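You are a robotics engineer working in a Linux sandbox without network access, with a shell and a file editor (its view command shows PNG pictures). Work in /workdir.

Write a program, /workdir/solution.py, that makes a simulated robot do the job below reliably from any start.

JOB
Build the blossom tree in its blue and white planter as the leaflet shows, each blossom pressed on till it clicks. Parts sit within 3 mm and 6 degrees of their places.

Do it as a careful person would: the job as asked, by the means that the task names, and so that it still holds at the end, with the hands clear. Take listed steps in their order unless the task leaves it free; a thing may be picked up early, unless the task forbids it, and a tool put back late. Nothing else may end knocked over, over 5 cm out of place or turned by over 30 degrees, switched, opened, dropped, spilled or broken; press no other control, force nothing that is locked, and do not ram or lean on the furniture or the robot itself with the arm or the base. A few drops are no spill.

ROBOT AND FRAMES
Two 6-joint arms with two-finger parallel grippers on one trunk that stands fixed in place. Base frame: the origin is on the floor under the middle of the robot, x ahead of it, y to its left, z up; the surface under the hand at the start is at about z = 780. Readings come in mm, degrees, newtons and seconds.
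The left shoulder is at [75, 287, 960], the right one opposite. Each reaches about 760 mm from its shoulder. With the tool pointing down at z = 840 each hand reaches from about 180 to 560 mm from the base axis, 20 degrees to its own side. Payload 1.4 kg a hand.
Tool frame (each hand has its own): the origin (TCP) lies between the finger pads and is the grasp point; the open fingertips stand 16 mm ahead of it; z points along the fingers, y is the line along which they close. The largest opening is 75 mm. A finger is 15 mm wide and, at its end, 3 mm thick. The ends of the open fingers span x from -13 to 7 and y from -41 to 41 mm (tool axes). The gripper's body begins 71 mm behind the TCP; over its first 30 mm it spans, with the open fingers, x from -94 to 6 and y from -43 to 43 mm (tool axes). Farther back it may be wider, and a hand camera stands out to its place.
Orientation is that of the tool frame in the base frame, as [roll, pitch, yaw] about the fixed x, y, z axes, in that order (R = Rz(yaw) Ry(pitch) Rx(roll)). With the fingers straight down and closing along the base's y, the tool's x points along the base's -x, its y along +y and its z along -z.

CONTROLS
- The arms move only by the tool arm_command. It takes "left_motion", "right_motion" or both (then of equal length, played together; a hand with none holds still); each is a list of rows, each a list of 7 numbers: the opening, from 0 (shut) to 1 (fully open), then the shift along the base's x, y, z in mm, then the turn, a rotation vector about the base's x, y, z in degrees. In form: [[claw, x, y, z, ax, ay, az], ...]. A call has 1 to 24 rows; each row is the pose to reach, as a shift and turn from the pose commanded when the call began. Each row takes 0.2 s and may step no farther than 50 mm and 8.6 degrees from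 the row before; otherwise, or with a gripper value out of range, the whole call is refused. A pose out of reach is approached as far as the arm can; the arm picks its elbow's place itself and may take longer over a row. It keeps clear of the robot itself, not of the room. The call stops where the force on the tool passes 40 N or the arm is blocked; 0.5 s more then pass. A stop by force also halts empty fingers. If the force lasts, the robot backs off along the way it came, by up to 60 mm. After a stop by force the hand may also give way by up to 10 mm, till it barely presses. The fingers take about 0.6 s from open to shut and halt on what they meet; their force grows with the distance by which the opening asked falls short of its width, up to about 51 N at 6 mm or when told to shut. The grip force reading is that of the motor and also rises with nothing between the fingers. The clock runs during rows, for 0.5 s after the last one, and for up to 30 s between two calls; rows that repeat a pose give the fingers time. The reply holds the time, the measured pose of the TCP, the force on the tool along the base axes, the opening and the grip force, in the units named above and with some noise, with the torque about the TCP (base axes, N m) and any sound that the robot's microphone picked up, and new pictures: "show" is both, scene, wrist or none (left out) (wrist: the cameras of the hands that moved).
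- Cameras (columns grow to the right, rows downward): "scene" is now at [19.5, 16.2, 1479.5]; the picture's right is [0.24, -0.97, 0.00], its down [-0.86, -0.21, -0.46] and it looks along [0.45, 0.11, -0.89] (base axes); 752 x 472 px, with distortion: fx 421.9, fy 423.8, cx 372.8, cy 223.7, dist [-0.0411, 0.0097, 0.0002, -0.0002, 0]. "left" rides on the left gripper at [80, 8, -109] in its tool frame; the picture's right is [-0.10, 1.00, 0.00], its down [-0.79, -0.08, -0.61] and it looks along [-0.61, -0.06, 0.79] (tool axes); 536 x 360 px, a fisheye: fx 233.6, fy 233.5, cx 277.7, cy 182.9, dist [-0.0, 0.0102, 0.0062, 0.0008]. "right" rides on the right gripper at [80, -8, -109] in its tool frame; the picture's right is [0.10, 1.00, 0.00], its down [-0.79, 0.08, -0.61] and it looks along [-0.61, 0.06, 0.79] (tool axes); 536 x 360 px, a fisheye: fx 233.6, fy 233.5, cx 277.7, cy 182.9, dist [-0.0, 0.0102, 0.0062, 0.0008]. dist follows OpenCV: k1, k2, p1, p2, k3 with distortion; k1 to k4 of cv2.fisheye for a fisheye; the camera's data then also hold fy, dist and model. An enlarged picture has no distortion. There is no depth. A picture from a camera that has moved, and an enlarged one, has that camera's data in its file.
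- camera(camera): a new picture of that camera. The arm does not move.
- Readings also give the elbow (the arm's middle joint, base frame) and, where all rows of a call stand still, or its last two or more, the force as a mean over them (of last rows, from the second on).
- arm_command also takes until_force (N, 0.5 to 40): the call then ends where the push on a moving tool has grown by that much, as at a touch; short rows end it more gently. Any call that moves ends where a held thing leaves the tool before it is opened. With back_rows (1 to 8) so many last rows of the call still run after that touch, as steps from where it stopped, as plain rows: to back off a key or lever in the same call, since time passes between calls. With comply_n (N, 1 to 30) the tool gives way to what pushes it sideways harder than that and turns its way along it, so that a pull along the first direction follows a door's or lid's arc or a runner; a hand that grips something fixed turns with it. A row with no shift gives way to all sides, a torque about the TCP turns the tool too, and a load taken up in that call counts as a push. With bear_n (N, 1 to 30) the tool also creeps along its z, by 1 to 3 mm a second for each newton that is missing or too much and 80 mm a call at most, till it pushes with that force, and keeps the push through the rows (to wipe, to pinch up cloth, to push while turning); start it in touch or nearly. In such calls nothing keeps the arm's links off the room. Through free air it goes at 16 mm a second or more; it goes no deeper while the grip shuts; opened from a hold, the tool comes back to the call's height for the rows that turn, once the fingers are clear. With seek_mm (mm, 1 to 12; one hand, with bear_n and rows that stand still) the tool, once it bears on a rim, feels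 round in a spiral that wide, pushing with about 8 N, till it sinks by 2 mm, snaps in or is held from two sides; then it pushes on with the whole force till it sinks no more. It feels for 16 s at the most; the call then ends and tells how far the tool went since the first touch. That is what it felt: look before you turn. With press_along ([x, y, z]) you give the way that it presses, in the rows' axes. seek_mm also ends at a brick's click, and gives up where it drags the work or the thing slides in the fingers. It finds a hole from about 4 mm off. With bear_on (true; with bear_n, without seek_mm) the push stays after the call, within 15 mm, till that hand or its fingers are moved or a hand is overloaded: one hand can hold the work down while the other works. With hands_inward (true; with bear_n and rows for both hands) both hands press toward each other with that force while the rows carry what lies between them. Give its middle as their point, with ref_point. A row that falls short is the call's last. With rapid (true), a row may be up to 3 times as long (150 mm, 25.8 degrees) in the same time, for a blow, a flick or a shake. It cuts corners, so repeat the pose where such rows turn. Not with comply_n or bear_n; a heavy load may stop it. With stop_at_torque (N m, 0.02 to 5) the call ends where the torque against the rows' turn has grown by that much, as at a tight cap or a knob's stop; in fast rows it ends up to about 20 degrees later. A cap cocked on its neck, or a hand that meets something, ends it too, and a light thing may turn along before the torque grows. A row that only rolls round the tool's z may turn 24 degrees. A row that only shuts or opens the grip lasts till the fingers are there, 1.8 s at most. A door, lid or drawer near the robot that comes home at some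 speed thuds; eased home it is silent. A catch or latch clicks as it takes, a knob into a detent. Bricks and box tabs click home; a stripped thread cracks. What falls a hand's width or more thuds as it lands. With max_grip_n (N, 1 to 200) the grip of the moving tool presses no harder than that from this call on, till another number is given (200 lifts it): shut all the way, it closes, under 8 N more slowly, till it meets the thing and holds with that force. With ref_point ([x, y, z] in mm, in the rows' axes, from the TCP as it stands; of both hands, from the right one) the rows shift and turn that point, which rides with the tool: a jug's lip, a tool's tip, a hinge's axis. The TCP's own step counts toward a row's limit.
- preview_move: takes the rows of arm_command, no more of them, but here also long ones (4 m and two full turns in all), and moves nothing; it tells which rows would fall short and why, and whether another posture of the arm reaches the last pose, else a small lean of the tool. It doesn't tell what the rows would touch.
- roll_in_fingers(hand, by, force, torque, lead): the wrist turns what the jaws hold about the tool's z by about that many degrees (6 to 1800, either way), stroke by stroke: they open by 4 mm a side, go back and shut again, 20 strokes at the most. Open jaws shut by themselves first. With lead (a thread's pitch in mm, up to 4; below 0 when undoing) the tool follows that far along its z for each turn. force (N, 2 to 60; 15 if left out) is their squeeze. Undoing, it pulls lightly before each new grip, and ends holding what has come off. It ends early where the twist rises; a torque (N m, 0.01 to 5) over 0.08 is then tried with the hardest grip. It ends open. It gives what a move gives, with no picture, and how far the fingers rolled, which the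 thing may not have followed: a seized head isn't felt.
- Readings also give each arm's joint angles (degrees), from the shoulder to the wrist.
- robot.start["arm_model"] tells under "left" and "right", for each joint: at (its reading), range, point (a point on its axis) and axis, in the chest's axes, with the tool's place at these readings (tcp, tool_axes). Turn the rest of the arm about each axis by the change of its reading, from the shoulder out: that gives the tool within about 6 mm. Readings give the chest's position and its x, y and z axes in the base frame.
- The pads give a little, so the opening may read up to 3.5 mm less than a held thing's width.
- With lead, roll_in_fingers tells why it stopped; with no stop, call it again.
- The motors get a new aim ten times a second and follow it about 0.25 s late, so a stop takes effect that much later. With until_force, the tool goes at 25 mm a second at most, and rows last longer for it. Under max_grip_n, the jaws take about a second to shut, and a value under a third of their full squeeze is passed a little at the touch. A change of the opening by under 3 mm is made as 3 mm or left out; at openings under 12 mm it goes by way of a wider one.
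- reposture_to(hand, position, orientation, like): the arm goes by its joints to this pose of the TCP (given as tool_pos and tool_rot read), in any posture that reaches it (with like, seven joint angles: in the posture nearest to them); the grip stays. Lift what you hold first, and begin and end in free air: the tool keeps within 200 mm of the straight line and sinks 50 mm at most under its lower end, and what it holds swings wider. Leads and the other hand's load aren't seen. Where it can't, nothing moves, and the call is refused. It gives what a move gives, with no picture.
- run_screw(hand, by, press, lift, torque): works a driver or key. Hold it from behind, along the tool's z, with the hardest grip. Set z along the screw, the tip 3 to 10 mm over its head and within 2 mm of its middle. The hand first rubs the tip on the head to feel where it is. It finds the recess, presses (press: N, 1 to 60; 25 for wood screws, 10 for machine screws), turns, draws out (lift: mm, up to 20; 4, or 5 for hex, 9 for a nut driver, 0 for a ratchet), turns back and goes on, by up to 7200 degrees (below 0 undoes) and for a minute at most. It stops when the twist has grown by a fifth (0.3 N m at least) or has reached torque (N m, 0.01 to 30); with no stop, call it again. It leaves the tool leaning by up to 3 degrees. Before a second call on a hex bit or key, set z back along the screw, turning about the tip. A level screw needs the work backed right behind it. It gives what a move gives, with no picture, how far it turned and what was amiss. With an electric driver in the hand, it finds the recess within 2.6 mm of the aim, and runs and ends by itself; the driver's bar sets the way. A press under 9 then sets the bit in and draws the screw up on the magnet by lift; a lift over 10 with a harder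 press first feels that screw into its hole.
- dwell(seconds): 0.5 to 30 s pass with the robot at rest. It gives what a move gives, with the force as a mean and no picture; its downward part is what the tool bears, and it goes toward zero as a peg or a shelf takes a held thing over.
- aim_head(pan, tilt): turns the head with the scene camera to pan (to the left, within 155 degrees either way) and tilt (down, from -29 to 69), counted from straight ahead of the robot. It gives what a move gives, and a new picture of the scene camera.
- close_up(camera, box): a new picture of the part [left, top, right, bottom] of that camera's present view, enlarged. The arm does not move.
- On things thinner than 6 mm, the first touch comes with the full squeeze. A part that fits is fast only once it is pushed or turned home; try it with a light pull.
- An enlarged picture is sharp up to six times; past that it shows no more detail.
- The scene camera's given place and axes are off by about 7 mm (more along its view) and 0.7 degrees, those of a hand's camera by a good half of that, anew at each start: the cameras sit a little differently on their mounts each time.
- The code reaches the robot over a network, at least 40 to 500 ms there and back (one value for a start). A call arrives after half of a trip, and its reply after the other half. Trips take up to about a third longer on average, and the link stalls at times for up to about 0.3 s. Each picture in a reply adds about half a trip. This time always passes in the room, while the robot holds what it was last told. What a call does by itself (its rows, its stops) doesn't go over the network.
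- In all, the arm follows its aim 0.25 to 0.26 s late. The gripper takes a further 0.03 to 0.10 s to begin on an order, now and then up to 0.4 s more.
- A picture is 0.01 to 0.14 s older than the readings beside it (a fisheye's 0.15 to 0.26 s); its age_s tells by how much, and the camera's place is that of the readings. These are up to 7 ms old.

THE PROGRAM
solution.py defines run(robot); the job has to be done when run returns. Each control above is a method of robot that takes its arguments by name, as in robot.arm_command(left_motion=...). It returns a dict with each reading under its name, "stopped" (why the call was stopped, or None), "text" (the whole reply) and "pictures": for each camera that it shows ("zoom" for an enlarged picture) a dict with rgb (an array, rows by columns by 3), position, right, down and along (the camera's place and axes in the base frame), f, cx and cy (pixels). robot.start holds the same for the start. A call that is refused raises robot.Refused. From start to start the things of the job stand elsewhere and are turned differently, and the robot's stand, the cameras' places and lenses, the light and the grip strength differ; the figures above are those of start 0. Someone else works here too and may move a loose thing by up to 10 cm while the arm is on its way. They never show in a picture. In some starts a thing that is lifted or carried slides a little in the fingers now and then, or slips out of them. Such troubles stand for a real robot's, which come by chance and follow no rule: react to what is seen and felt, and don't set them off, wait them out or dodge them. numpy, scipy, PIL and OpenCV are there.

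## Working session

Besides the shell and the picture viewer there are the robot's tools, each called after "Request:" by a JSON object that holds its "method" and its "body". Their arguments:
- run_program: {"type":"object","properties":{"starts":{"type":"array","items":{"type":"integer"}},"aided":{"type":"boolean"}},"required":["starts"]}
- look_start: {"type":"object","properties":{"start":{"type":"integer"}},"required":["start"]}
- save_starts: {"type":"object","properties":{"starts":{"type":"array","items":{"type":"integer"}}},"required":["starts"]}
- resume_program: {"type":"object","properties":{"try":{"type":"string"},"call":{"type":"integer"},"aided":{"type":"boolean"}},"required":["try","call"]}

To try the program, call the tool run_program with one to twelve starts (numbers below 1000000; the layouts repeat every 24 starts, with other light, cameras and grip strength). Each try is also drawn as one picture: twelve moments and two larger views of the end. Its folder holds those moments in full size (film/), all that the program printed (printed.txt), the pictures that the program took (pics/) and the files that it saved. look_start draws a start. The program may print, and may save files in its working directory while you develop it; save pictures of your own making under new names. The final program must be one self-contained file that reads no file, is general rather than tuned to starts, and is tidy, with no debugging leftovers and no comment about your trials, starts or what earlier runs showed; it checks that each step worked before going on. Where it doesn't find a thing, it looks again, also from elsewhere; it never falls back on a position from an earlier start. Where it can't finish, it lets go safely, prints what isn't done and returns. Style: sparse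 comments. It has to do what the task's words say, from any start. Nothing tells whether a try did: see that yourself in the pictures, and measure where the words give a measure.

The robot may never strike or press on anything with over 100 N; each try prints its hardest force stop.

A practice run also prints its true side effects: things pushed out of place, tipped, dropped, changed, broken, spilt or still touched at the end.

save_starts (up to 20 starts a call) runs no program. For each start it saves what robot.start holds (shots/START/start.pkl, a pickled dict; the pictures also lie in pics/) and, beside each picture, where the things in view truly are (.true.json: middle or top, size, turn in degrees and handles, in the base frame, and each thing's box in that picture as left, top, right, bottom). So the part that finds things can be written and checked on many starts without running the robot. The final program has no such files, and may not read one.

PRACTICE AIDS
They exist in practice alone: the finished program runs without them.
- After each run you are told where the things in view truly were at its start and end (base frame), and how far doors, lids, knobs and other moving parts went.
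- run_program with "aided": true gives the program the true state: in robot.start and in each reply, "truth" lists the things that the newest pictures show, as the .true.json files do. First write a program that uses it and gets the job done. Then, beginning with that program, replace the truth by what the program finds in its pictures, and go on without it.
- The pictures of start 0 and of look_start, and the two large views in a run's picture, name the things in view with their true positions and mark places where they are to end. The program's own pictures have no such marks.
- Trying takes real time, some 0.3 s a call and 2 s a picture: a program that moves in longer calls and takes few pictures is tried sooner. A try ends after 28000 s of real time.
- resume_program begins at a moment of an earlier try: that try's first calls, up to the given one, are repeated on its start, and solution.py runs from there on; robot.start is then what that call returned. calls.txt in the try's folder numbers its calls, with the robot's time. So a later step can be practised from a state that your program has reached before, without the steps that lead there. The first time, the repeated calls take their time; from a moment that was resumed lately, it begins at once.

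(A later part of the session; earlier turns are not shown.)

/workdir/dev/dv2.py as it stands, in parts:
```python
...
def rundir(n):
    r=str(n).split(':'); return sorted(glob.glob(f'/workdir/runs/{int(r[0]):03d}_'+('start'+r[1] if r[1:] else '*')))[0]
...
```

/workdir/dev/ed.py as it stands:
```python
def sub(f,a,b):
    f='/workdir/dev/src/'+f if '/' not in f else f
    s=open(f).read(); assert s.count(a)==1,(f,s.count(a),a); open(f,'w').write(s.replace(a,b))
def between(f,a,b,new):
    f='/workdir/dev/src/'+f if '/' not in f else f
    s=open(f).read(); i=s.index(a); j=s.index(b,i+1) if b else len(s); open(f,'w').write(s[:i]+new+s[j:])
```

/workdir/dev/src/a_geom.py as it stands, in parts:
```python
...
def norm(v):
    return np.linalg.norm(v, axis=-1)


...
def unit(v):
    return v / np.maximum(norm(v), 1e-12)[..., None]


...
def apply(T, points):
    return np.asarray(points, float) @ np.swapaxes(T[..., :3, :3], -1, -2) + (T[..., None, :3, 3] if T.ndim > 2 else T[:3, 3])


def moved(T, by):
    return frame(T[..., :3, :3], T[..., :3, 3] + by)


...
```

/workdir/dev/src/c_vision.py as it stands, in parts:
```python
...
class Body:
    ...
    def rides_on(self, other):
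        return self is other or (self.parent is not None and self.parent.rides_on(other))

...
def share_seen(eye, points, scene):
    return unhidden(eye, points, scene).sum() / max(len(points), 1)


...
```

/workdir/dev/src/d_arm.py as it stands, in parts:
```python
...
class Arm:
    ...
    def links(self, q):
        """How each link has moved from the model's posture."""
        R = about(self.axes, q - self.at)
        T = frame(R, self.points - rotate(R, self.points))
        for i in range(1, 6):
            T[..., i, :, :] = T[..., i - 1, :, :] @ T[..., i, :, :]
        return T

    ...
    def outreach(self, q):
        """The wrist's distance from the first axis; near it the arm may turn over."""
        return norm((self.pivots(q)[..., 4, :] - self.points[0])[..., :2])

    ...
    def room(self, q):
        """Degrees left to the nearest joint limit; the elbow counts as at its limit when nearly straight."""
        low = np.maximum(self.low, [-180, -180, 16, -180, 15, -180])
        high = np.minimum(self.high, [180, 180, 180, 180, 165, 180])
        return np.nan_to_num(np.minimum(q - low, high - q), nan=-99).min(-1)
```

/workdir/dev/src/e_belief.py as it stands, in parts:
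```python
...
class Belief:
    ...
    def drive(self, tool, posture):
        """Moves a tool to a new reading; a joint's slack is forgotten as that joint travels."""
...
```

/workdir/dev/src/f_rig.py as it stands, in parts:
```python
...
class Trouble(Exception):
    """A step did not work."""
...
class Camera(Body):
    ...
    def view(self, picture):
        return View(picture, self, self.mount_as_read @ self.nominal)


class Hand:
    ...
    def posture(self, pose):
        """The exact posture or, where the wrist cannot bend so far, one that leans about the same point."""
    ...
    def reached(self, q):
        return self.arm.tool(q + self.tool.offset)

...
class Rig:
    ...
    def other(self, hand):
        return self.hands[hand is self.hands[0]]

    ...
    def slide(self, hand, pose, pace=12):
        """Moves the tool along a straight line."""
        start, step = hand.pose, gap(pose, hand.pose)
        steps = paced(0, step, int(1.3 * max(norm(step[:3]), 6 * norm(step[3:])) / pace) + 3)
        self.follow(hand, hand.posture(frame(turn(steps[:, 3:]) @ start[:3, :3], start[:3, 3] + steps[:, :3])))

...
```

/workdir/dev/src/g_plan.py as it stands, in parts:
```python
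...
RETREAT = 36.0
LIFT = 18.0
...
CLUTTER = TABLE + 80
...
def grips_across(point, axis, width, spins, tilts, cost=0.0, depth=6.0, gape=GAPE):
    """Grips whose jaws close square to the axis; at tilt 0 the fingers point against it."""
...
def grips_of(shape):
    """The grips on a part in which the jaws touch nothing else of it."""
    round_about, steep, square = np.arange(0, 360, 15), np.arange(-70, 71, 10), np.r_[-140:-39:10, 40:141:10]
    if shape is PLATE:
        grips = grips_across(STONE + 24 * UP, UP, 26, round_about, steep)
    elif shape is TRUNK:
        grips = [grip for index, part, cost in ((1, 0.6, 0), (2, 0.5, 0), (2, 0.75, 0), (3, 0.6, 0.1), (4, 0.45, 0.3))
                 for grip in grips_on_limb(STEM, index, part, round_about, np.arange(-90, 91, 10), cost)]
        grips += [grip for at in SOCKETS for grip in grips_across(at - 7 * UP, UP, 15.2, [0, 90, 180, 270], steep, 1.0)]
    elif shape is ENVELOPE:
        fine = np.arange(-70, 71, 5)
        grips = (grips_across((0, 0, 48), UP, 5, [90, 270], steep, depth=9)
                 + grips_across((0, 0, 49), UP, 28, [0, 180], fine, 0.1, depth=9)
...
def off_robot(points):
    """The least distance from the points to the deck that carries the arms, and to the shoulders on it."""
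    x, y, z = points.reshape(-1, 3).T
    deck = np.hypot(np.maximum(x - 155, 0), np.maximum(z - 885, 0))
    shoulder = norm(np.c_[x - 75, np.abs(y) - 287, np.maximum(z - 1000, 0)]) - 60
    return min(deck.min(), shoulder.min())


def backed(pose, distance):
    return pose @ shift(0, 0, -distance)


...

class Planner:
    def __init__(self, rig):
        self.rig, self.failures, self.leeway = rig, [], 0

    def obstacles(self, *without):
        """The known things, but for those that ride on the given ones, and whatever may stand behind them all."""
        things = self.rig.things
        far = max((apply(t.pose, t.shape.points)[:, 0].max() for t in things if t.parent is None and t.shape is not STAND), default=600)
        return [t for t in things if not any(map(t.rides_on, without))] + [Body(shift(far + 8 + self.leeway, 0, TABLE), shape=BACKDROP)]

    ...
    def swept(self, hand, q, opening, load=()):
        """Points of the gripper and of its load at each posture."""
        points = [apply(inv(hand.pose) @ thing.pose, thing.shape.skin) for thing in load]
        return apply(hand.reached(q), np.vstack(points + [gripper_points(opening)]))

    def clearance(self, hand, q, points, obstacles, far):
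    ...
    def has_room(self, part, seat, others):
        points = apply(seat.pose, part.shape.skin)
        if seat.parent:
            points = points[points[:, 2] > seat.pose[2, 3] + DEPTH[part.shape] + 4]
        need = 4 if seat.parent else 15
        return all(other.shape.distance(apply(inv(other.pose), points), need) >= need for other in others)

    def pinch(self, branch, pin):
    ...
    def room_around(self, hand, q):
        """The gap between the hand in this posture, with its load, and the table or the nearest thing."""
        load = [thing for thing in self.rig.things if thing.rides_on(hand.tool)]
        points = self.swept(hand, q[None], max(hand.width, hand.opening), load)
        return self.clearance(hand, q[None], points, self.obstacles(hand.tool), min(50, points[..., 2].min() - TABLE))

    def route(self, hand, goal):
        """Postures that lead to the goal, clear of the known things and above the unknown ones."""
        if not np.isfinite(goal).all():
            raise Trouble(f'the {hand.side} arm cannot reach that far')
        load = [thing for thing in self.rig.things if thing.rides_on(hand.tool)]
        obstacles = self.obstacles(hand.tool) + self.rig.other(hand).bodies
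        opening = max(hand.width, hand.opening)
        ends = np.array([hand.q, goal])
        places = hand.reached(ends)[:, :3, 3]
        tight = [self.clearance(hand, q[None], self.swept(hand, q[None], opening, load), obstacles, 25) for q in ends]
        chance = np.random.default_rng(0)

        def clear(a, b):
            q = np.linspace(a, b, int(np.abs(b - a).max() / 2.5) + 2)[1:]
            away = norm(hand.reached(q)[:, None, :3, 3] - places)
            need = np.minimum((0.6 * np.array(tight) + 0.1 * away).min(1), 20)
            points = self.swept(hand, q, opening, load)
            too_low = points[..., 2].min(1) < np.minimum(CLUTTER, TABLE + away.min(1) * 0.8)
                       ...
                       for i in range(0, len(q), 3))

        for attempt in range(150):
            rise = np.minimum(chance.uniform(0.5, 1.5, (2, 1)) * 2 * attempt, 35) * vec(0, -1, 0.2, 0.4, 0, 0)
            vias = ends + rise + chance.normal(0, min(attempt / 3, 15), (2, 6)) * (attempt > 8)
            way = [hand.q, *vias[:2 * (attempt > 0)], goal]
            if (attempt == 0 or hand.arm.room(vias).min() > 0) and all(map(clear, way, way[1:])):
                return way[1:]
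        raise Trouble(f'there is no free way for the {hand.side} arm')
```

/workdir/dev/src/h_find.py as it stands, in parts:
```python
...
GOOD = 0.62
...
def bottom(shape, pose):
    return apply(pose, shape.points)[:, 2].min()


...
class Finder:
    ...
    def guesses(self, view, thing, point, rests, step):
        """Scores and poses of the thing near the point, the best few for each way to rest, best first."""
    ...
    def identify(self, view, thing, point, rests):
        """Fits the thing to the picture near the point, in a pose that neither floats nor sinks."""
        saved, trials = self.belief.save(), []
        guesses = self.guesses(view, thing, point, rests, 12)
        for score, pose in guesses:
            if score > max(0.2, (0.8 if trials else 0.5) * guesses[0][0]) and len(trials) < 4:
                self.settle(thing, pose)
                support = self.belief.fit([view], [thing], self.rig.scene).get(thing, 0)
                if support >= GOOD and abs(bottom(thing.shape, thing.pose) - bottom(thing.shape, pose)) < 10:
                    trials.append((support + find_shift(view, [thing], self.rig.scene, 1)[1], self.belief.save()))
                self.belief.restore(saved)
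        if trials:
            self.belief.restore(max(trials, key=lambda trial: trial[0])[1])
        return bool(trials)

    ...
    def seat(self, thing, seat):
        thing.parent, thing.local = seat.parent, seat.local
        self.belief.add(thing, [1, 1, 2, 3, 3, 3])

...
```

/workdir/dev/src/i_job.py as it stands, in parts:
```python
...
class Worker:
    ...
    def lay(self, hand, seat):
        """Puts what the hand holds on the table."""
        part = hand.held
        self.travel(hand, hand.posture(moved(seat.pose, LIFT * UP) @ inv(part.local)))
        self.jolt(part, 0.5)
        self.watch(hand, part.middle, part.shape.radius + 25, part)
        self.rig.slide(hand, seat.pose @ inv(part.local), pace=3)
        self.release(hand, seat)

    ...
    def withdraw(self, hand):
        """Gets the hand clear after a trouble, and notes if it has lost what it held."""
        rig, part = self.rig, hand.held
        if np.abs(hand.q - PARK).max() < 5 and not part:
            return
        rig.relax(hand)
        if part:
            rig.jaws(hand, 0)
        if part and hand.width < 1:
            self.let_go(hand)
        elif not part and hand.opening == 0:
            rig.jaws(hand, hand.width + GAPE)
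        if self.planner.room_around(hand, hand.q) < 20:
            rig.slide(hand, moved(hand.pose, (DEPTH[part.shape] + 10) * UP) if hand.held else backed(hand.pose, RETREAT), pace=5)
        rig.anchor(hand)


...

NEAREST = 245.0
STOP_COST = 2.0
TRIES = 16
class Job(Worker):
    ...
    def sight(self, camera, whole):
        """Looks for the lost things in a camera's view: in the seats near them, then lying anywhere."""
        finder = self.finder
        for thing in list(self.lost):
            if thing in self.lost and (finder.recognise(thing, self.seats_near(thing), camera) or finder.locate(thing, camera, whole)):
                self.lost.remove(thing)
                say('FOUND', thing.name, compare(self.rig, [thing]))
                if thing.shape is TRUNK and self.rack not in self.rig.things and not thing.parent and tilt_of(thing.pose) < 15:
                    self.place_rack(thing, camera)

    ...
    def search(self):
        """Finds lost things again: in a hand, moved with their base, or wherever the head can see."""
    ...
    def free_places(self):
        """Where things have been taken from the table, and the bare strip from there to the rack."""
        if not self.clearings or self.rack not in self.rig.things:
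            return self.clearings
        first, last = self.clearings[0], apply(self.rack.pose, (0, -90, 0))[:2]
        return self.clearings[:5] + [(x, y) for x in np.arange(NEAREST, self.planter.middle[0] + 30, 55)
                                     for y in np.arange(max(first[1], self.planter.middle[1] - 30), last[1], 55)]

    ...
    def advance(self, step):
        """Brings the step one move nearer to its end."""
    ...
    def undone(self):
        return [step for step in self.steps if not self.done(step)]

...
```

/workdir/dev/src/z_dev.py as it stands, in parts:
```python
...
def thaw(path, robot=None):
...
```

```bash
cd /workdir/dev; cat src/b_parts.py; cat src/z_dev.py; cat dv2.py q6.py q7.py
```

```text
# ---------------------------------------------------------------- models of the parts and of the gripper

def twig_ends(pins):
    return [lathe(x, y, [(z - 7.1, 3.0), (z - 3.0, 5.2), (z, 5.2)]) for x, y, z in pins]


def pin_pieces(pins):
    return [lathe(x, y, [(z, 2.0), (z + 5.2, 2.0), (z + 6.7, 1.6), (z + 7.7, 0.7)]) for x, y, z in pins]


def socket_piece(x, y, z):
    return np.vstack([box((-7.6, -7.6, -16.6), (7.6, 7.6, 0)), box((-5, -5, -23.7), (5, 5, -16.6))]) + (x, y, z)


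def branch_shape(main, twig, pins):
    stub = lathe(0, 0, [(0, 7.6), (16.5, 6.9)])
    return Shape(brown=[stub] + limb(*main) + limb(*twig) + twig_ends(pins), gold=pin_pieces(pins),
                 plain=[box((-4, -4, -BRANCH_PEG), (4, 4, 0))])


def finger_shape(side):
    sections = [(16, -1.9, 3.4, 0.2, 2.1, 0.5, 0.4, 1, 1), (13, -6.1, 7, 0, 3.6, 1.1, 1.4, 1.9, 2),
                (0, -18.3, 6.3, 0.1, 6, 3, 1.4, 3.4, 4.6), (-18, -35.1, 6.1, 1.3, 11.6, 3.7, 1.9, 4.1, 8.6),
                (-40, -58.4, 5.1, 2.4, 21.8, 5.8, 1.7, 8, 18.2), (-62, -61, 6.1, 3.2, 29.1, 5, 3.1, 20, 23.6)]
    rings = [np.array([[x0, y0, z], [x1, y0, z], [x0 + c0, y1, z], [x1 - c1, y1, z], [x0, y0 + e0, z], [x1, y0 + e1, z]])
             for z, x0, x1, y0, y1, c0, c1, e0, e1 in sections]
    pieces = [np.vstack(pair) * (1, side, 1) for pair in zip(rings, rings[1:])]
    return Shape(5.0, 0.6, black=pieces[:-1], plain=[pieces[-1], box((-96, 4, -66), (-55, 35, -41)) * (1, side, 1)])


SOIL, RIM, MOSS = 46.0, 52.0, 8.0
TRUNK_PEG, BRANCH_PEG, PIN = 28.0, 15.5, 7.7
RACK_TOP, BOARD_TOP = 38.0, 8.0
HOLE, SLOT, STONE = vec(-25, 0, 0), vec(42, -27, 0), vec(14.8, 9.4, 0)
SOCKETS = [vec(-46, 0, 55.5), vec(64, 0, 83.8)]
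TRUNK_PINS = [vec(-18, 0, 122.2), vec(28, 0, 140.2)]
LONG_PINS = [vec(-72, 0, 36), vec(-26, -20, 48)]
SHORT_PINS = [vec(48.2, 3.8, 34), vec(8.2, -32.2, 33.8)]
STEM = [(0.7, 0, 10, 12.6), (-2.9, 0, 28.2, 11.5), (7.4, 0, 53.7, 9.7), (20, 0, 80.6, 7.7), (19.1, 0, 108, 5.9),
        (28.2, 0, 134.7, 3.9)]
TRUNK_ARMS = [[(-4.8, 0, 22.2, 7.9), (-27.1, 0, 26.4, 6.7), (-46.1, 0, 33.1, 5.5)],
              [(8.9, 0, 52, 6.9), (37.1, 0, 54.4, 6.3), (64.5, 0, 61.3, 5.5)]]
TRUNK_TWIG = [(21.6, 0, 93.5, 5.1), (-3.9, 0, 103.3, 3.8), (-18, 0, 116.5, 3)]
LONG_LIMB = [(3.8, 0, 11.4, 6.1), (-22.1, 0, 24.1, 5.2), (-48.9, 3.8, 22.3, 4.3), (-72.1, -0.3, 30.2, 3.5)]
SHORT_LIMB = [(-4.1, -0.5, 11.5, 6.3), (24.6, 4, 21.2, 4.7), (48.3, 3.8, 28.1, 3.5)]
LONG_TWIG = [(-21.8, 1.4, 23.2, 5.3), (-24.2, -12, 31, 3.5), (-26, -20.1, 42.3, 3)]
SHORT_TWIG = [(2.5, 0.1, 13.4, 4.4), (6.2, -17.9, 18.7, 3.8), (8.3, -32.3, 27.7, 3)]

PLANTER = Shape(
    8.0,
    blue=[box((*low, RIM - 4.8), (*high, RIM)) for low, high in (
        ((-77, -52), (77, -42.6)), ((-77, 42.6), (77, 52)), ((-77, -52), (-67.3, 52)), ((67.3, -52), (77, 52)))],
    plain=[box((-75, -50, 0), (75, 50, SOIL - 1))])
PLATE = Shape(
    8.0,
    green=[box((*low, 0), (*high, MOSS)) for low, high in (
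        ((-66, -41), (-33.5, 41)), ((-16.5, -22.8), (66, 41)), ((-66, 8.5), (66, 41)), ((-66, -41), (26.3, -8.5)),
        ((-66, -41), (66, -31.2)), ((57.7, -41), (66, 41)), ((-66, -22.8), (66, -8.5)))],
    grey=[lathe(*STONE[:2], [(MOSS, 12.5), (20, 13.2), (31, 12.6), (37, 10), (41, 4)])])
TRUNK = Shape(
    brown=[lathe(0, 0, [(0, 18.1), (13.3, 13.1)])] + limb(*STEM) + limb(*TRUNK_TWIG) + limb(*TRUNK_ARMS[0]) + limb(*TRUNK_ARMS[1])
    + [socket_piece(*at) for at in SOCKETS] + twig_ends(TRUNK_PINS),
    gold=pin_pieces(TRUNK_PINS), plain=[box((-7, -7, -TRUNK_PEG), (7, 7, 0))])
ENVELOPE = Shape(red=[box((-14, -2.5, 0), (14, 2.5, 56))])
LONG = branch_shape(LONG_LIMB, LONG_TWIG, LONG_PINS)
SHORT = branch_shape(SHORT_LIMB, SHORT_TWIG, SHORT_PINS)
BLOSSOM = Shape(
    4.0,
    yellow=list(apply(spin(72 * np.arange(5)) @ frame(about(Y, -7.7), (9.25, 0, 15.5)), egg((7.37, 6.95, 3.84)))),
    orange=[egg((4.05, 4.05, 3.2)) + (0, 0, 17.6)], green=[lathe(0, 0, [(0, 5.64), (14, 7.37)])])
RACK = Shape(50.0, plain=[box((-130, -100, 0), (130, 100, 8)), box((-52, 33, 0), (127, 77, RACK_TOP)),
                          box((-57, -67, 0), (62, -23, RACK_TOP)), box((80, 41, 0), (120, 69, 48))])
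STAND = Shape(100.0, margin=6.0,
              white=[np.vstack([box((-210, -97, 0), (210, -92, 3)), box((-210, 42, 262), (210, 47, 265))])],
              plain=[np.vstack([box((-210, -92, 0), (210, -84, 1)), box((-210, 45, 260), (210, 53, 262))]),
                     np.vstack([box((-170, -92, 0), (170, 97, 1)), box((-170, 45, 260), (170, 97, 262))]),
                     box((-210, -92, 0), (210, 97, 5))])
BACKDROP = Shape(300.0, plain=[box((0, -900, 0), (400, 900, 72))])

DEPTH = {PLATE: RIM - SOIL, TRUNK: TRUNK_PEG, ENVELOPE: 16.0, LONG: BRANCH_PEG, SHORT: BRANCH_PEG, BLOSSOM: PIN}

# A seated part's play: sideways, up and down, in lean and in yaw.
PLAY = {PLATE: (0.8, 0.4, 0.3, 0.8), TRUNK: (0.5, 0.4, 1.5, 1.5), ENVELOPE: (0.7, 0.6, 3, 1.5), LONG: (0.5, 0.5, 2.5, 2),
        SHORT: (0.5, 0.5, 2.5, 2), BLOSSOM: (0.2, 0.3, 0.7, 3)}

FINGERS = [finger_shape(1), finger_shape(-1)]
PALM = Shape(8.0, plain=[box((-94, -46, -90), (7, 46, -61)), lathe(-44, 0, [(-200, 30), (-88, 30)]),
                          box((-94, -20, -114), (-60, 20, -85)), box((70, -21, -131), (98, 21, -101))]
             + limb((-20, 0, -120, 10), (80, 0, -117, 12)))


# ---- development only
import pickle, os, time
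from PIL import Image
np.set_printoptions(precision=2, suppress=True, linewidth=200)
DOWN = np.diag([-1., 1, -1])
class Dev:
    n = 0; log = []; pics = {}; robot = None; looks = 0; truth = {}; t = 0; out = None
def say(*a):
    if Dev.out is None: Dev.out = open('dev.txt', 'w')
    print(f'[{Dev.n}]', *a, file=Dev.out, flush=True)
import io, glob, json
G = globals()
def freeze(obj, path, robot=None):
    named = {id(v): k for k, v in G.items() if isinstance(v, (Shape, type)) and not k.startswith('_') and getattr(v, '__module__', __name__) == __name__}
    named.update({id(f): i for i, f in enumerate(FINGERS)})
    class P(pickle.Pickler):
        def persistent_id(self, o):
            if id(o) in named: return ('g', named[id(o)])
            if o is Dev.robot and o is not None: return ('robot',)
            if isinstance(o, np.ndarray) and o.ndim == 3 and o.dtype == np.float32 and o.size > 1e5: return ('pic', Dev.pics.get(float(o[::37, ::41].sum(dtype=np.float64))), o.shape)
    with open(path, 'wb') as f: P(f).dump(obj)
def thaw(path, robot=None):
    files = sorted(glob.glob(os.path.dirname(path) + '/pics/*.png'))
    seen = {}
    class U(pickle.Unpickler):
        def persistent_load(self, k):
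            if k[0] == 'g': return FINGERS[k[1]] if isinstance(k[1], int) else G[k[1]]
            if k[0] == 'robot': return robot
            if robot is None and k[1] is not None:
                for f in files[max(0, k[1] - 3):k[1] + 4] + files[::-1]:
                    a = np.array(Image.open(f).convert('RGB')).astype(np.float32)
                    if float(a[::37, ::41].sum(dtype=np.float64)) == keys[k[1]]: return a
            return np.zeros(k[2], np.float32)
    keys = {v: k for k, v in pickle.load(open(os.path.dirname(path) + '/pics.pkl', 'rb')).items()}
    return U(open(path, 'rb')).load()
def note_pictures(r):
    for p in (r.get('pictures') or {}).values():
        Dev.pics.setdefault(float(np.asarray(p['rgb'], np.float32)[::37, ::41].sum(dtype=np.float64)), len(Dev.pics))
        pickle.dump(Dev.pics, open('pics.pkl', 'wb'))
_init = Rig.__init__
def init(self, robot):
    Dev.robot = robot; note_pictures(robot.start); Dev.truth = robot.start.get('truth'); _init(self, robot)
Rig.__init__ = init
def draw(view, things, scene, gamma=.8):
    im = np.ascontiguousarray((255 * (view.rgb / 255) ** gamma).astype(np.uint8))
    for t in things:
        e = Edges(view, t, scene, 1.5)
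        if not e.count: continue
        m, w = e.match(.7)
        for p, ww in zip(e.uv, w):
            cv2.circle(im, tuple((p * 16).round().astype(int)), 14, (0, 255, 255) if ww > .15 else (255, 0, 255), -1, cv2.LINE_AA, 4)
    return im
_call, _fit, _follow = Rig.call, Belief.fit, Rig.follow
def call(self, name, **kw):
    r = _call(self, name, **kw); Dev.n += 1; note_pictures(r)
    if r.get('truth'):
        Dev.truth = r['truth']
    Dev.log.append(dict(n=Dev.n, call=name, kw=kw, **{k: v for k, v in r.items() if k != 'pictures'}))
    for l in r['text'].split('\n'):
        if any(w in l.lower() for w in ('heard', 'out of reach')): say('HEARD', l)
    if r['stopped']: say('STOP', r['stopped'])
    return r
def fit(self, views, things, scene):
    before = {t: t.local for t in things}; t0 = time.process_time()
    freeze((self, views, things, scene), f'F{Dev.looks+1:03d}.pk')
    r = _fit(self, views, things, scene); Dev.looks += 1
    say(f'look{Dev.looks} {time.process_time()-t0:.1f}s', ' '.join(f'{t.name}:{s:.2f}' + ('' if t.slot is None else '(%.1f,%.1f)' % tuple(norm(gap(t.local, before[t]).reshape(2, 3)))) for t, s in r.items()))
    for i, v in enumerate(views):
        im = draw(v, things, scene); cv2.putText(im, f'{Dev.looks} c{Dev.n}', (3, 16), 0, .6, (255, 0, 255), 2)
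        Image.fromarray(im).save(f'L{Dev.looks:03d}_{i}.jpg', quality=88)
    return r
def follow(self, hand, path):
    q0 = hand.q; _follow(self, hand, path)
    Dev.log[-1]['move'] = (hand.side, q0, path[-1], hand.q, hand.aim, hand.sense, hand.learnt.copy(), hand.held and hand.held.name)
Rig.call, Belief.fit, Rig.follow = call, fit, follow
def dump(): pickle.dump(Dev.log, open('log.pkl', 'wb'))
NAMES = {'planter': PLANTER, 'moss plate': PLATE, 'tree trunk': TRUNK, 'lucky envelope': ENVELOPE, 'long branch': LONG, 'short branch': SHORT, 'blossom': BLOSSOM, 'branch rack': RACK, 'blossom tree leaflet': STAND}
def compare(rig, only=None):
    T = Dev.truth['things'] if isinstance(Dev.truth, dict) else Dev.truth or []
    o = []
    for b in only or rig.things:
        c = [t for t in T if NAMES.get(t['name']) is b.shape]
        if not c: continue
        t = min(c, key=lambda t: norm(b.middle - t['centre'])); dy = wrap(yaw_of(b.pose) - t['yaw'])
        if b.shape is BLOSSOM: dy = (dy + 36) % 72 - 36
        o.append('%s(%.0f,%.0f,%.0f|%.0f,%.0f/%d)' % (b.name[:5], *(b.middle - t['centre']), dy, tilt_of(b.pose), t['tilt']))
    return ' '.join(o)
def from_truth(rig):
    out = {}
    for t in Dev.truth['things'] if isinstance(Dev.truth, dict) else Dev.truth:
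        s = NAMES.get(t['name'])
        if s is None: continue
        T = frame(about(UP, t['yaw']), t['centre']) @ frame(p=-s.middle)
        b = Body(T, None, s, t['name']); rig.things.append(b); out.setdefault(t['name'], []).append(b)
        if s in (RACK, STAND): continue
        flat = s in (PLANTER, PLATE, BLOSSOM)
        if flat: b.local[2, 3] = 788 if 785 < T[2, 3] < 792 else 780
        rig.belief.add(b, [8, 8, .3, .3, .3, 3] if flat else [8, 8, 1, 2, 2, 3])
    return out
def mark(job, *more):
    freeze((job, more), f'C{Dev.n:03d}.pk'); say('CHECKPOINT', Dev.n)
_run = run
def main(robot): _run(robot)
def run(robot):
    try: main(robot)
    finally: dump()
import glob,json,pickle,os,sys,time
from PIL import Image
HERE='/workdir/dev/'
for _f in sorted(glob.glob(HERE+'src/[a-z]_*.py')):
    if not os.path.basename(_f)[0] in os.environ.get('SKIP',''): exec(compile(open(_f).read(),_f,'exec'))
np.set_printoptions(precision=2,suppress=True,linewidth=170)
def shot(s): return pickle.load(open(f'/workdir/shots/{s}/start.pkl','rb'))

def rundir(n):
    r=str(n).split(':'); return sorted(glob.glob(f'/workdir/runs/{int(r[0]):03d}_'+('start'+r[1] if r[1:] else '*')))[0]
def look_of(run,n): return thaw(f'{rundir(run)}/F{n:03d}.pk')
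def log_of(run): return pickle.load(open(rundir(run)+'/log.pkl','rb'))
def sheet(ims,cols,scale=1):
    if scale!=1: ims=[cv2.resize(i,None,fx=scale,fy=scale,interpolation=cv2.INTER_AREA) for i in ims]
    h=max(i.shape[0] for i in ims);w=max(i.shape[1] for i in ims)
    ims=[np.pad(i,((0,h-i.shape[0]),(0,w-i.shape[1]),(0,0))) for i in ims]
    while len(ims)%cols: ims.append(ims[0]*0)
    Image.fromarray(np.vstack([np.hstack(ims[i:i+cols]) for i in range(0,len(ims),cols)])).save(HERE+'m.png')
Belief.fit=_fit
Dev.out=sys.stdout
def true_of(s):
    th={}
    for c in ['scene','left','right']:
        for t in json.load(open(f'/workdir/shots/{s}/pics/000_{c}.true.json'))['things']: th[t['name'],tuple(t['centre'])]=t
    return list(th.values())
def wire(im,v,b,col=(255,0,255)):
    for a,c in zip(b.shape.first,b.shape.first[1:]):
        P=apply(b.pose,b.shape.points[a:c]); 
        for i,j in {tuple(sorted((s[k],s[k-1]))) for s in ConvexHull(P).simplices for k in range(3)}:
            cv2.polylines(im,[v.project(np.linspace(P[i],P[j],12)).astype(np.int32)],False,col,1)
    return im
def pic_of(f):
    c=json.load(open(f[:-4]+'.json')); c['rgb']=np.array(Image.open(f).convert('RGB')); return c
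from dv2 import *
class Stop(Exception): pass
def case(run,n):
    job,_=thaw(rundir(run)+f'/C{n:03d}.pk',robot=object()); P=job.planner
    def travel(hand,q): job.want=(hand,q); raise Stop
    job.travel=travel; job.park=lambda hand:(None)
    for h in job.rig.hands:
        if not h.held:
            h.q=PARK.copy(); h.belief.drive(h.tool,h.q)
            for body, link in zip(h.limbs, h.arm.links(h.q)[1:]): body.local = link
    step=job.undone()[0]
    try: job.advance(step)
    except Stop: pass
    return job,*job.want
if __name__=='__main__':
  for a in sys.argv[1:]:
    run,n=a.rsplit(':',1); job,hand,q=case(run,int(n)); P=job.planner; t0=time.time()
    try: r=P.route(hand,q)
    except Trouble as e: r=e
    print(a,hand.side,hand.q.round(),q.round(),hand.reached(q)[:3,3].round(),'room',round(P.room_around(hand,hand.q),1),round(P.room_around(hand,q),1),'out',hand.arm.outreach(np.array([hand.q,q])).round(),r if isinstance(r,Trouble) else len(r),'%.0fs'%(time.time()-t0))
from dv2 import *
job,_=thaw(rundir('35:36')+'/C431.pk',robot=object()); P=job.planner; hand=job.rig.hands[1]
for h in job.rig.hands:
    h.q=PARK.copy(); h.belief.drive(h.tool,h.q)
    for body, link in zip(h.limbs, h.arm.links(h.q)[1:]): body.local = link
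print([(t.name,t.middle.round()) for t in job.rig.things if t.shape in(STAND,)], 'park room',P.room_around(hand,PARK), hand.arm.outreach(PARK), hand.arm.pivots(PARK).round())
step=job.undone()[0]; part,plan=job.choose(step); hand.opening=plan.grip.opening
q=hand.posture(backed(part.pose@plan.grip.pose,HOVER)); print(part.middle,q.round(),P.room_around(hand,q))
obst=P.obstacles(hand.tool)
for a in np.linspace(0,1,9):
    qq=(PARK*(1-a)+q*a)[None]; pts=P.swept(hand,qq,47)
    print(qq.round(),hand.reached(qq)[0,:3,3].round(),min((round(P.clearance(hand,qq,pts,[o],40)),o.name) for o in obst), round(off_robot(pts)-12))
```

```bash
cd /workdir/dev; grep -h "no free way" ../runs/035_*/dev.txt ../runs/034_*/dev.txt | wc -l; for d in ../runs/035_* ../runs/034_*; do grep -B0 -E "CHECKPOINT|no free way" $d/dev.txt | grep -B1 "no free way" | grep CHECKPOINT | awk -v d=$d '{print d, $3}'; done; timeout 500 python3 q6.py 35:36:431 35:36:433 35:36:450 35:33:435 2>&1 | grep -v PLAN
```

```text
26
../runs/035_start40 790
35:36:431 right [-20. -20. 100.  50.  90.   0.] [47. 47. 69. 48. 89.  4.] [383.  51. 837.] room 50.0 14.4 out [243. 518.] there is no free way for the right arm 3s
35:36:433 right [-20. -20. 100.  50.  90.   0.] [48. 49. 66. 53. 98. 40.] [380.  59. 837.] room 50.0 14.6 out [243. 521.] 3 1s
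35:36:450 right [47. 51. 63. 53. 98. 39.] [ 10.  21.  79.  79. 100.  78.] [ 414. -226.  974.] room 24.3 18.3 out [528. 409.] there is no free way for the right arm 0s
35:33:435 right [-20. -20. 100.  50.  90.   0.] [ 54.  55.  55.  56.  80. -32.] [347. 110. 837.] room 47.4 3.3 out [243. 543.] 3 1s
```

```bash
cd /workdir/dev; for d in ../runs/035_* ../runs/034_*; do grep -E "CHECKPOINT|no free way" $d/dev.txt | grep -B1 "no free way" | tr '\n' ' ' | sed -e 's/TROUBLE there is no free way for the//g; s/CHECKPOINT [0-9]*//g; s/--/|/g' | awk -v d=$d 'NF{print d, $0}'; done
```

```text
../runs/035_start33 [435]  [435]  right arm 
../runs/035_start35 [507]  [523]  left arm 
../runs/035_start36 [372]  [387]  right arm | [431]  [433]  right arm [433]  [433]  right arm [433]  [433]  right arm [433]  [433]  right arm [433]  [447]  right arm [450]  [450]  right arm [453]  [453]  right arm [456]  [456]  right arm 
../runs/035_start40 [417]  [419]  right arm | [533]  [533]  right arm | [612]  [619]  left arm [619]  [619]  left arm | [790]  [790]  right arm 
../runs/035_start44 [361]  [363]  left arm [365]  [365]  left arm [367]  [367]  left arm [369]  [369]  left arm [372]  [372]  left arm [375]  [375]  left arm 
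../runs/034_start12 [483]  [483]  right arm | [487]  [487]  right arm | [495]  [495]  right arm [496]  [496]  right arm 
```

```bash
cd /workdir/dev; cat > q8.py <<'E'
from dv2 import *
Dev.out=open('/dev/null','w')
class Stop(Exception): pass
def put(h,q):
    h.q=q.copy(); h.belief.drive(h.tool,h.q)
    for body, link in zip(h.limbs, h.arm.links(h.q)[1:]): body.local = link
def why(P,hand,goal):
    load=[t for t in P.rig.things if t.rides_on(hand.tool)]; obst=P.obstacles(hand.tool)+P.rig.other(hand).bodies
    for qq in (hand.q,goal):
        pts=P.swept(hand,qq[None],max(hand.width,hand.opening),load)
        print('     end',qq.round(),hand.reached(qq)[:3,3].round(),sorted((round(P.clearance(hand,qq[None],pts,[o],40)),o.name or 'x') for o in obst)[:3], 'robot',round(off_robot(pts)-12),'low',round(pts[...,2].min()))
def case(run,n):
    job,_=thaw(rundir(run)+f'/C{n:03d}.pk',robot=object()); P=job.planner
    def travel(hand,q):
        t0=time.time()
        try: r=P.route(hand,q)
        except Trouble as e:
            print(run,n,hand.side,hand.held and hand.held.name,e,'%.0fs'%(time.time()-t0)); why(P,hand,q); raise Stop
        way=np.array([hand.q,*r])
        print(run,n,hand.side,'ok',len(r),'len',np.abs(np.diff(way,axis=0)).max(1).sum().round(),'of',np.abs(q-hand.q).max().round(),'%.1fs'%(time.time()-t0)); put(hand,q)
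    def watch(*a,**k): raise Stop
    job.travel=travel; job.watch=watch; job.rig.call=watch
    step=job.undone()[0]
    try:
        if job.lost: job.search()
        job.advance(step)
    except Stop: pass
    except Trouble as e: print(run,n,e)
for a in sys.argv[1:]:
    run,n=a.rsplit(':',1); case(run,int(n))
E
timeout 570 python3 q8.py 35:33:435 35:36:431 35:36:433 35:36:450 35:36:456 35:40:417 35:40:533 35:40:619 35:40:790 35:44:361 35:44:365 35:44:375 34:12:483 34:12:496 2>&1
```

```text
35:33 435 right None there is no free way for the right arm 6s
     end [ 69.  32. 119. -47. 135. -77.] [370. 103. 937.] [(13, 'blossom'), (20, 'blossom'), (23, 'long branch')] robot 54 low 882
     end [ 54.  55.  55.  56.  81. -31.] [347. 110. 837.] [(3, 'long branch'), (4, 'blossom'), (7, 'blossom')] robot 121 low 821
35:36 431 left ok 1 len 110.0 of 110.0 0.1s
35:36 431 right None there is no free way for the right arm 3s
     end [-20. -20. 100.  50.  90.   0.] [ 354. -412. 1118.] [(40, 'blossom'), (40, 'blossom'), (40, 'blossom')] robot 120 low 1103
     end [47. 47. 69. 48. 89.  4.] [383.  51. 837.] [(14, 'short branch'), (25, 'planter'), (26, 'envelope')] robot 120 low 822
35:36 433 right ok 3 len 154.0 of 69.0 1.4s
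35:36 450 right blossom there is no free way for the right arm 0s
     end [47. 51. 63. 53. 98. 39.] [389.  61. 829.] [(24, 'short branch'), (31, 'planter'), (38, 'envelope')] robot 102 low 805
     end [ 10.  21.  79.  79. 100.  78.] [ 414. -226.  974.] [(18, 'long branch'), (21, 'blossom'), (30, 'leaflet')] robot 228 low 950
35:36 456 right blossom there is no free way for the right arm 0s
     end [47. 51. 63. 53. 98. 39.] [389.  61. 829.] [(24, 'short branch'), (31, 'planter'), (38, 'envelope')] robot 102 low 806
     end [ 10.  21.  79.  79. 100.  78.] [ 414. -226.  974.] [(18, 'long branch'), (21, 'blossom'), (30, 'leaflet')] robot 228 low 950
35:40 417 left ok 3 len 100.0 of 91.0 0.1s
35:40 417 right None there is no free way for the right arm 2s
     end [-20. -20. 100.  50.  91.   0.] [ 346. -423. 1115.] [(40, 'blossom'), (40, 'blossom'), (40, 'blossom')] robot 119 low 1100
     end [ 16.  19. 123.  -0. 100.  16.] [ 466. -226.  830.] [(11, 'short branch'), (24, 'blossom'), (28, 'planter')] robot 141 low 815
35:40 533 right None there is no free way for the right arm 7s
     end [ 34.   2. 161. -65. 106. -82.] [ 431. -181.  965.] [(20, 'blossom'), (29, 'blossom'), (30, 'short branch')] robot 98 low 916
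     end [  9.  23. 113.  14.  78. -21.] [ 470. -238.  834.] [(4, 'short branch'), (6, 'blossom'), (22, 'leaflet')] robot 165 low 819
35:40 619 right ok 3 len 86.0 of 71.0 0.2s
35:40 790 right None there is no free way for the right arm 1s
     end [ 39.  61.  41.  48. 133.  71.] [588. -19. 886.] [(-3, 'long branch'), (2, 'blossom'), (25, 'blossom')] robot 278 low 868
     end [-20. -20. 100.  50.  90.   0.] [ 346. -423. 1114.] [(40, 'blossom'), (40, 'blossom'), (40, 'blossom')] robot 119 low 1100
35:44 361 right ok 3 len 82.0 of 54.0 0.2s
35:44 361 left None there is no free way for the left arm 1s
     end [ 75.  20. 115.  23. 161.  75.] [305. -10. 911.] [(-12, 'blossom'), (-12, 'blossom'), (-12, 'blossom')] robot -12 low 847
     end [-43.  -9. 122.  46.  78. -33.] [256. 482. 934.] [(40, 'blossom'), (40, 'blossom'), (40, 'blossom')] robot 89 low 918
35:44 365 left None there is no free way for the left arm 1s
     end [ 75.  20. 115.  22. 161.  75.] [305. -10. 911.] [(-12, 'blossom'), (-12, 'blossom'), (-12, 'blossom')] robot -12 low 847
     end [-47.   1. 112.  60.  69. -83.] [260. 502. 934.] [(40, 'blossom'), (40, 'blossom'), (40, 'blossom')] robot 90 low 918
35:44 375 left None there is no free way for the left arm 0s
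     end [ 86.  26.  99.  67. 162. 111.] [239. -26. 937.] [(-12, 'blossom'), (-12, 'blossom'), (-12, 'blossom')] robot -12 low 871
     end [-42.  12. 100.  64.  89.  26.] [282. 484. 939.] [(40, 'blossom'), (40, 'blossom'), (40, 'blossom')] robot 107 low 923
34:12 483 right None there is no free way for the right arm 1s
     end [172. -42.  99. -81.  74. 117.] [ 135. -391. 1542.] [(40, 'blossom'), (40, 'blossom'), (40, 'blossom')] robot 296 low 1368
     end [ 0. 24. 97. 50. 90. 11.] [ 416. -292.  878.] [(10, 'long branch'), (26, 'leaflet'), (40, 'blossom')] robot 155 low 862
34:12 496 right None there is no free way for the right arm 0s
     end [171. -61. 121. -44.  92. 119.] [  30. -325. 1500.] [(40, 'blossom'), (40, 'blossom'), (40, 'blossom')] robot 222 low 1293
     end [  5.  28. 105.  59.  94. -19.] [ 331. -307.  846.] [(6, 'long branch'), (15, 'leaflet'), (27, 'blossom')] robot 117 low 830
```

```bash
cd /workdir/dev; cat ed.py; python3 - <<'E'
from ed import *
between('g_plan.py','''        tight = [self.clearance(hand, q[None]''','''        raise Trouble(f'there is no free way''','''        tight = np.array([self.clearance(hand, q[None], self.swept(hand, q[None], opening, load), obstacles, 25) for q in ends])
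        tight = np.minimum(0.6 * tight, tight - 1)

        def clear(a, b):
            q = np.linspace(a, b, int(np.abs(b - a).max() / 2.5) + 3)[1:]
            away = norm(hand.reached(q)[:, None, :3, 3] - places)
            need = np.minimum((tight + 0.1 * away).min(1), 20)
            points = self.swept(hand, q, opening, load)
            too_low = points[..., 2].min(1) < np.minimum(CLUTTER, TABLE + away.min(1) * 0.8)
            if too_low.any() or hand.arm.outreach(q).min() < min(110, 0.9 * hand.arm.outreach(ends).min()):
                return False
            return all(self.clearance(hand, q[i:i + 3], points[i:i + 3], obstacles, 20) >= need[i:i + 3].min()
                       for i in range(0, len(q), 3))

        if clear(*ends):
            return [goal]
        chance, trees = np.random.default_rng(len(self.failures)), [[[q]] for q in ends]
        for attempt in range(700):
            grown, other = trees[attempt % 2], trees[1 - attempt % 2]
            way = grown[int(len(grown) * chance.random() ** 2)]
            q = sidestep(hand, way[-1], min(10 + 3 * attempt, 130) * chance.uniform(0.3, 1), min(attempt / 40, 1), chance)
            if hand.arm.room(q) > 0 and hand.reached(q)[0, 3] < places[:, 0].max() + 30 and clear(way[-1], q):
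                grown.append(way + [q])
                for rest in sorted(other, key=lambda rest: np.abs(rest[-1] - q).max())[:2] + other[-1:]:
                    if clear(q, rest[-1]):
                        return shortened((grown[-1] + rest[::-1])[::-1 if attempt % 2 else 1], clear)
''')
sub('g_plan.py','''class Planner:''','''def sidestep(hand, q, length, freedom, chance):
    """A posture about length mm from this one: upward, and with more freedom backward and sideways too."""
    if chance.random() > 0.6 * freedom:
        return q + length / 5 * (vec(0, -1, 0.2, 0.4, 0, 0) + chance.normal(0, 0.4 * freedom, 6))
    pose = hand.reached(q)
    way = chance.random(3) @ (UP, -pose[:3, 2], -X) + chance.normal(0, 0.3, 3)
    return hand.posture(moved(pose, length * unit(way)))


def shortened(way, clear):
    """The way, without its start and the postures that can be skipped."""
    if len(way) < 2:
        return []
    skip = next((i for i in range(len(way) - 1, 1, -1) if clear(way[0], way[i])), 1)
    return [way[skip]] + shortened(way[skip:], clear)


class Planner:''')
E
grep -n "there is no free way" -B3 -A2 src/g_plan.py | tail -8
timeout 570 python3 q8.py 35:33:435 35:36:431 35:36:433 35:36:450 35:36:456 35:40:417 35:40:533 35:40:619 35:40:790 35:44:361 35:44:365 35:44:375  2>&1
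```

```text
def sub(f,a,b):
    f='/workdir/dev/src/'+f if '/' not in f else f
    s=open(f).read(); assert s.count(a)==1,(f,s.count(a),a); open(f,'w').write(s.replace(a,b))
def between(f,a,b,new):
    f='/workdir/dev/src/'+f if '/' not in f else f
    s=open(f).read(); i=s.index(a); j=s.index(b,i+1) if b else len(s); open(f,'w').write(s[:i]+new+s[j:])
409-                for rest in sorted(other, key=lambda rest: np.abs(rest[-1] - q).max())[:2] + other[-1:]:
410-                    if clear(q, rest[-1]):
411-                        return shortened((grown[-1] + rest[::-1])[::-1 if attempt % 2 else 1], clear)
412:        raise Trouble(f'there is no free way for the {hand.side} arm')
35:33 435 right ok 3 len 120.0 of 103.0 0.6s
35:36 431 left ok 1 len 110.0 of 110.0 0.1s
35:36 431 right ok 4 len 115.0 of 67.0 10.9s
35:36 433 right ok 2 len 127.0 of 69.0 5.3s
35:36 450 right ok 3 len 141.0 of 38.0 9.0s
35:36 456 right ok 4 len 99.0 of 38.0 1.3s
35:40 417 left ok 2 len 94.0 of 91.0 0.6s
35:40 417 right ok 3 len 68.0 of 50.0 2.1s
35:40 533 right ok 3 len 105.0 of 79.0 18.9s
35:40 619 right ok 3 len 86.0 of 71.0 0.7s
35:40 790 right ok 3 len 92.0 of 81.0 25.3s
35:44 361 right ok 3 len 72.0 of 54.0 1.0s
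35:44 361 left ok 3 len 129.0 of 118.0 3.4s
35:44 365 left ok 2 len 190.0 of 157.0 3.2s
35:44 375 left ok 2 len 131.0 of 128.0 0.5s
```

```bash
cd /workdir/dev; python3 - <<'E'
from ed import *
sub('g_plan.py','way = grown[int(len(grown) * chance.random() ** 2)]','way = grown[chance.integers(len(grown))]')
sub('g_plan.py','''                       for i in range(0, len(q), 3))''','''                       for i in sorted(range(0, len(q), 3), key=lambda i: i % 9))''')
sub('g_plan.py','min(10 + 3 * attempt, 130)','min(10 + 4 * attempt, 170)')
E
timeout 570 python3 q8.py 35:33:435 35:36:431 35:36:433 35:36:450 35:36:456 35:40:417 35:40:533 35:40:619 35:40:790 35:44:361 35:44:365 35:44:375  2>&1
```

```text
35:33 435 right ok 2 len 103.0 of 103.0 0.4s
35:36 431 left ok 1 len 110.0 of 110.0 0.1s
35:36 431 right ok 3 len 154.0 of 67.0 2.0s
35:36 433 right ok 3 len 104.0 of 69.0 3.1s
35:36 450 right ok 3 len 158.0 of 38.0 1.8s
35:36 456 right ok 4 len 79.0 of 38.0 8.0s
35:40 417 left ok 2 len 95.0 of 91.0 0.7s
35:40 417 right ok 3 len 82.0 of 50.0 2.0s
35:40 533 right None there is no free way for the right arm 12s
     end [ 34.   2. 161. -65. 106. -82.] [ 431. -181.  965.] [(20, 'blossom'), (29, 'blossom'), (30, 'short branch')] robot 98 low 916
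     end [  9.  23. 113.  14.  78. -21.] [ 470. -238.  834.] [(4, 'short branch'), (6, 'blossom'), (22, 'leaflet')] robot 165 low 819
35:40 619 right ok 3 len 81.0 of 71.0 0.5s
35:40 790 right None there is no free way for the right arm 11s
     end [ 39.  61.  41.  48. 133.  71.] [588. -19. 886.] [(-3, 'long branch'), (2, 'blossom'), (25, 'blossom')] robot 278 low 868
     end [-20. -20. 100.  50.  90.   0.] [ 346. -423. 1114.] [(40, 'blossom'), (40, 'blossom'), (40, 'blossom')] robot 119 low 1100
35:44 361 right ok 3 len 66.0 of 54.0 0.5s
35:44 361 left ok 3 len 172.0 of 118.0 5.1s
35:44 365 left ok 3 len 169.0 of 157.0 0.9s
35:44 375 left ok 2 len 133.0 of 128.0 0.3s
```

```bash
cd /workdir/dev; python3 - <<'E'
from ed import *
sub('g_plan.py','min(10 + 4 * attempt, 170) * chance.uniform(0.3, 1)','15 * min(1 + attempt / 3, 11) ** chance.random() ** 0.7')
sub('g_plan.py','need = np.minimum((tight + 0.1 * away).min(1), 20)','need = np.minimum((tight + (0.1 if attempt < 300 else 0.04) * away).min(1), 20)')
sub('g_plan.py','''        if clear(*ends):
            return [goal]
        chance, trees = np.random.default_rng(len(self.failures)), [[[q]] for q in ends]
        for attempt in range(700):
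''','''        attempt, chance, trees = 0, np.random.default_rng(len(self.failures)), [[[q]] for q in ends]
        if clear(*ends):
            return [goal]
        for attempt in range(700):
''')
E
timeout 570 python3 q8.py 35:33:435 35:36:431 35:36:433 35:36:450 35:36:456 35:40:417 35:40:533 35:40:619 35:40:790 35:44:361 35:44:365 35:44:375  2>&1
```

```text
35:33 435 right ok 2 len 104.0 of 103.0 0.4s
35:36 431 left ok 1 len 110.0 of 110.0 0.1s
35:36 431 right ok 3 len 120.0 of 67.0 5.1s
35:36 433 right ok 3 len 111.0 of 69.0 1.3s
35:36 450 right ok 4 len 81.0 of 38.0 2.2s
35:36 456 right ok 4 len 82.0 of 38.0 1.8s
35:40 417 left ok 2 len 95.0 of 91.0 0.4s
35:40 417 right ok 4 len 80.0 of 50.0 1.0s
35:40 533 right ok 4 len 133.0 of 79.0 5.9s
35:40 619 right ok 3 len 79.0 of 71.0 0.4s
35:40 790 right ok 3 len 103.0 of 81.0 10.0s
35:44 361 right ok 3 len 69.0 of 54.0 0.5s
35:44 361 left ok 3 len 148.0 of 118.0 5.7s
35:44 365 left ok 2 len 167.0 of 157.0 0.9s
35:44 375 left ok 2 len 131.0 of 128.0 0.1s
```

```bash
cd /workdir/dev; python3 - <<'E'
from ed import *
sub('g_plan.py','grips_across(STONE + 24 * UP, UP, 26,','grips_across(STONE + 24 * UP, UP, 28,')
sub('g_plan.py','''        self.rig, self.failures, self.leeway = rig, [], 0
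''','''        self.rig, self.failures, self.leeway, self.edge = rig, [], 0, np.inf

    def note_table(self, thing):
        """The table reaches at least as near to the robot as a thing that rests on it."""
        points = apply(thing.pose, thing.shape.points)
        self.edge = points[points[:, 2] < TABLE + BOARD_TOP + 3, 0].min(initial=self.edge)
''')
sub('g_plan.py','''            points = points[points[:, 2] > seat.pose[2, 3] + DEPTH[part.shape] + 4]
''','''            points = points[points[:, 2] > seat.pose[2, 3] + DEPTH[part.shape] + 4]
        elif min(points[:, 0].min() + 5, points[:, 0].mean() - 35) < self.edge:
            return False
''')
sub('i_job.py','''                self.lost.remove(thing)
                say('FOUND\'''','''                self.lost.remove(thing)
                if thing.shape in (PLANTER, PLATE, BLOSSOM):
                    self.planner.note_table(thing)
                say('FOUND\'''')
sub('i_job.py','np.arange(NEAREST, self.planter','np.arange(self.planner.edge + 45, self.planter')
sub('i_job.py','NEAREST = 245.0\n','')
sub('h_find.py','''                if support >= GOOD and abs(bottom(thing.shape, thing.pose) - bottom(thing.shape, pose)) < 10:''','''                seen = share_seen(view.pose[:3, 3], apply(thing.pose, thing.shape.skin[::5]), others)
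                if support >= GOOD and seen > 0.35 and abs(bottom(thing.shape, thing.pose) - bottom(thing.shape, pose)) < 10:''')
sub('h_find.py','''        guesses = self.guesses(view, thing, point, rests, 12)
''','''        guesses = self.guesses(view, thing, point, rests, 12)
        others = [body for body in self.rig.scene if not body.rides_on(thing) and body.shape not in (RACK, PLATE)]
''')
sub('i_job.py','''        if self.planner.room_around(hand, hand.q) < 20:
            rig.slide(hand, moved(hand.pose, (DEPTH[part.shape] + 10) * UP) if hand.held else backed(hand.pose, RETREAT), pace=5)
''','''        if self.aimed and self.aimed[0] is hand:
            off = (hand.pose - self.aimed[1])[:3, 3]
            way, length = (UP, DEPTH[part.shape] + LIFT) if hand.held else (-hand.pose[:3, 2], RETREAT)
            if norm(np.cross(off, way)) < 25 and off @ way < length - 5:
                rig.slide(hand, moved(hand.pose, way * (length - max(off @ way, 0))), pace=5)
''')
sub('i_job.py','''        part = hand.held
        self.travel(hand, hand.posture(moved(seat.pose, LIFT * UP) @ inv(part.local)))''','''        part = hand.held
        self.aimed = hand, seat.pose @ inv(part.local)
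        self.travel(hand, hand.posture(moved(self.aimed[1], LIFT * UP)))''')
E
for s in 30 47 40 41; do echo == $s; grep -B12 "does not get to" ../runs/035_start$s/dev.txt | grep -E "grasp err|TROUBLE|PLAN|PINCH" | cut -c1-120; done
```

```text
== 30
[514] PLAN blossom left 3.0 31 [ 0.    7.78 20.45] [-0.   -0.71 -0.71] goal
[523] grasp err [-3.33  1.13 -1.88]
[524] grasp err [-4.19 -0.37 -1.36]
[525] grasp err [-4.57  0.77 -1.08]
[526] grasp err [-3.74 -0.45 -1.83]
[527] grasp err [-4.04  0.93 -1.65]
[528] grasp err [-3.96  0.31 -2.12]
[529] grasp err [-4.48  0.56 -1.5 ]
[530] grasp err [-3.97  0.81 -1.95]
[530] TROUBLE the left hand does not get to the blossom
== 47
[429] PLAN blossom left 0.5 31 [-3.11 -4.28 23.05] [ 0.22  0.31 -0.92] goal
[439] grasp err [-0.5  -1.24 -3.05]
[440] grasp err [-1.49 -2.23 -1.88]
[441] grasp err [-1.39 -3.49 -2.11]
[442] grasp err [-2.32 -3.96 -2.09]
[443] grasp err [-1.6  -1.3  -2.46]
[444] grasp err [-2.79 -4.65 -2.13]
[445] grasp err [-2.01 -2.95 -3.28]
[446] grasp err [-3.08 -2.21 -2.8 ]
[446] TROUBLE the left hand does not get to the blossom
== 40
[249] PLAN short branch right 0.6 10.4 [ 11.71 -35.71  40.07] [-0.24  0.24 -0.94] goal
[258] grasp err [-0.93 -0.14 -1.58]
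[259] grasp err [ 3.38 -0.28  3.99]
[260] grasp err [2.03 0.26 1.49]
[261] grasp err [-3.7   0.18 -0.81]
[262] grasp err [ 2.19 -1.4   5.69]
[262] TROUBLE the right hand does not get to the short branch
[265] PLAN short branch right 1.5 10.4 [ 12.49 -34.68  40.07] [-0.3   0.17 -0.94] goal
[272] grasp err [ 3.81 -0.76  3.01]
[273] grasp err [-4.08 -0.14 -5.62]
[273] TROUBLE the right hand does not get to the short branch
== 41
[267] PLAN short branch right 1.1 10.4 [ 12.61 -36.61  39.09] [-0.35  0.35 -0.87] goal
[275] grasp err [ 2.8  -0.4   2.03]
[276] grasp err [-4.76  2.02 -3.57]
[276] TROUBLE the right hand does not get to the short branch
```

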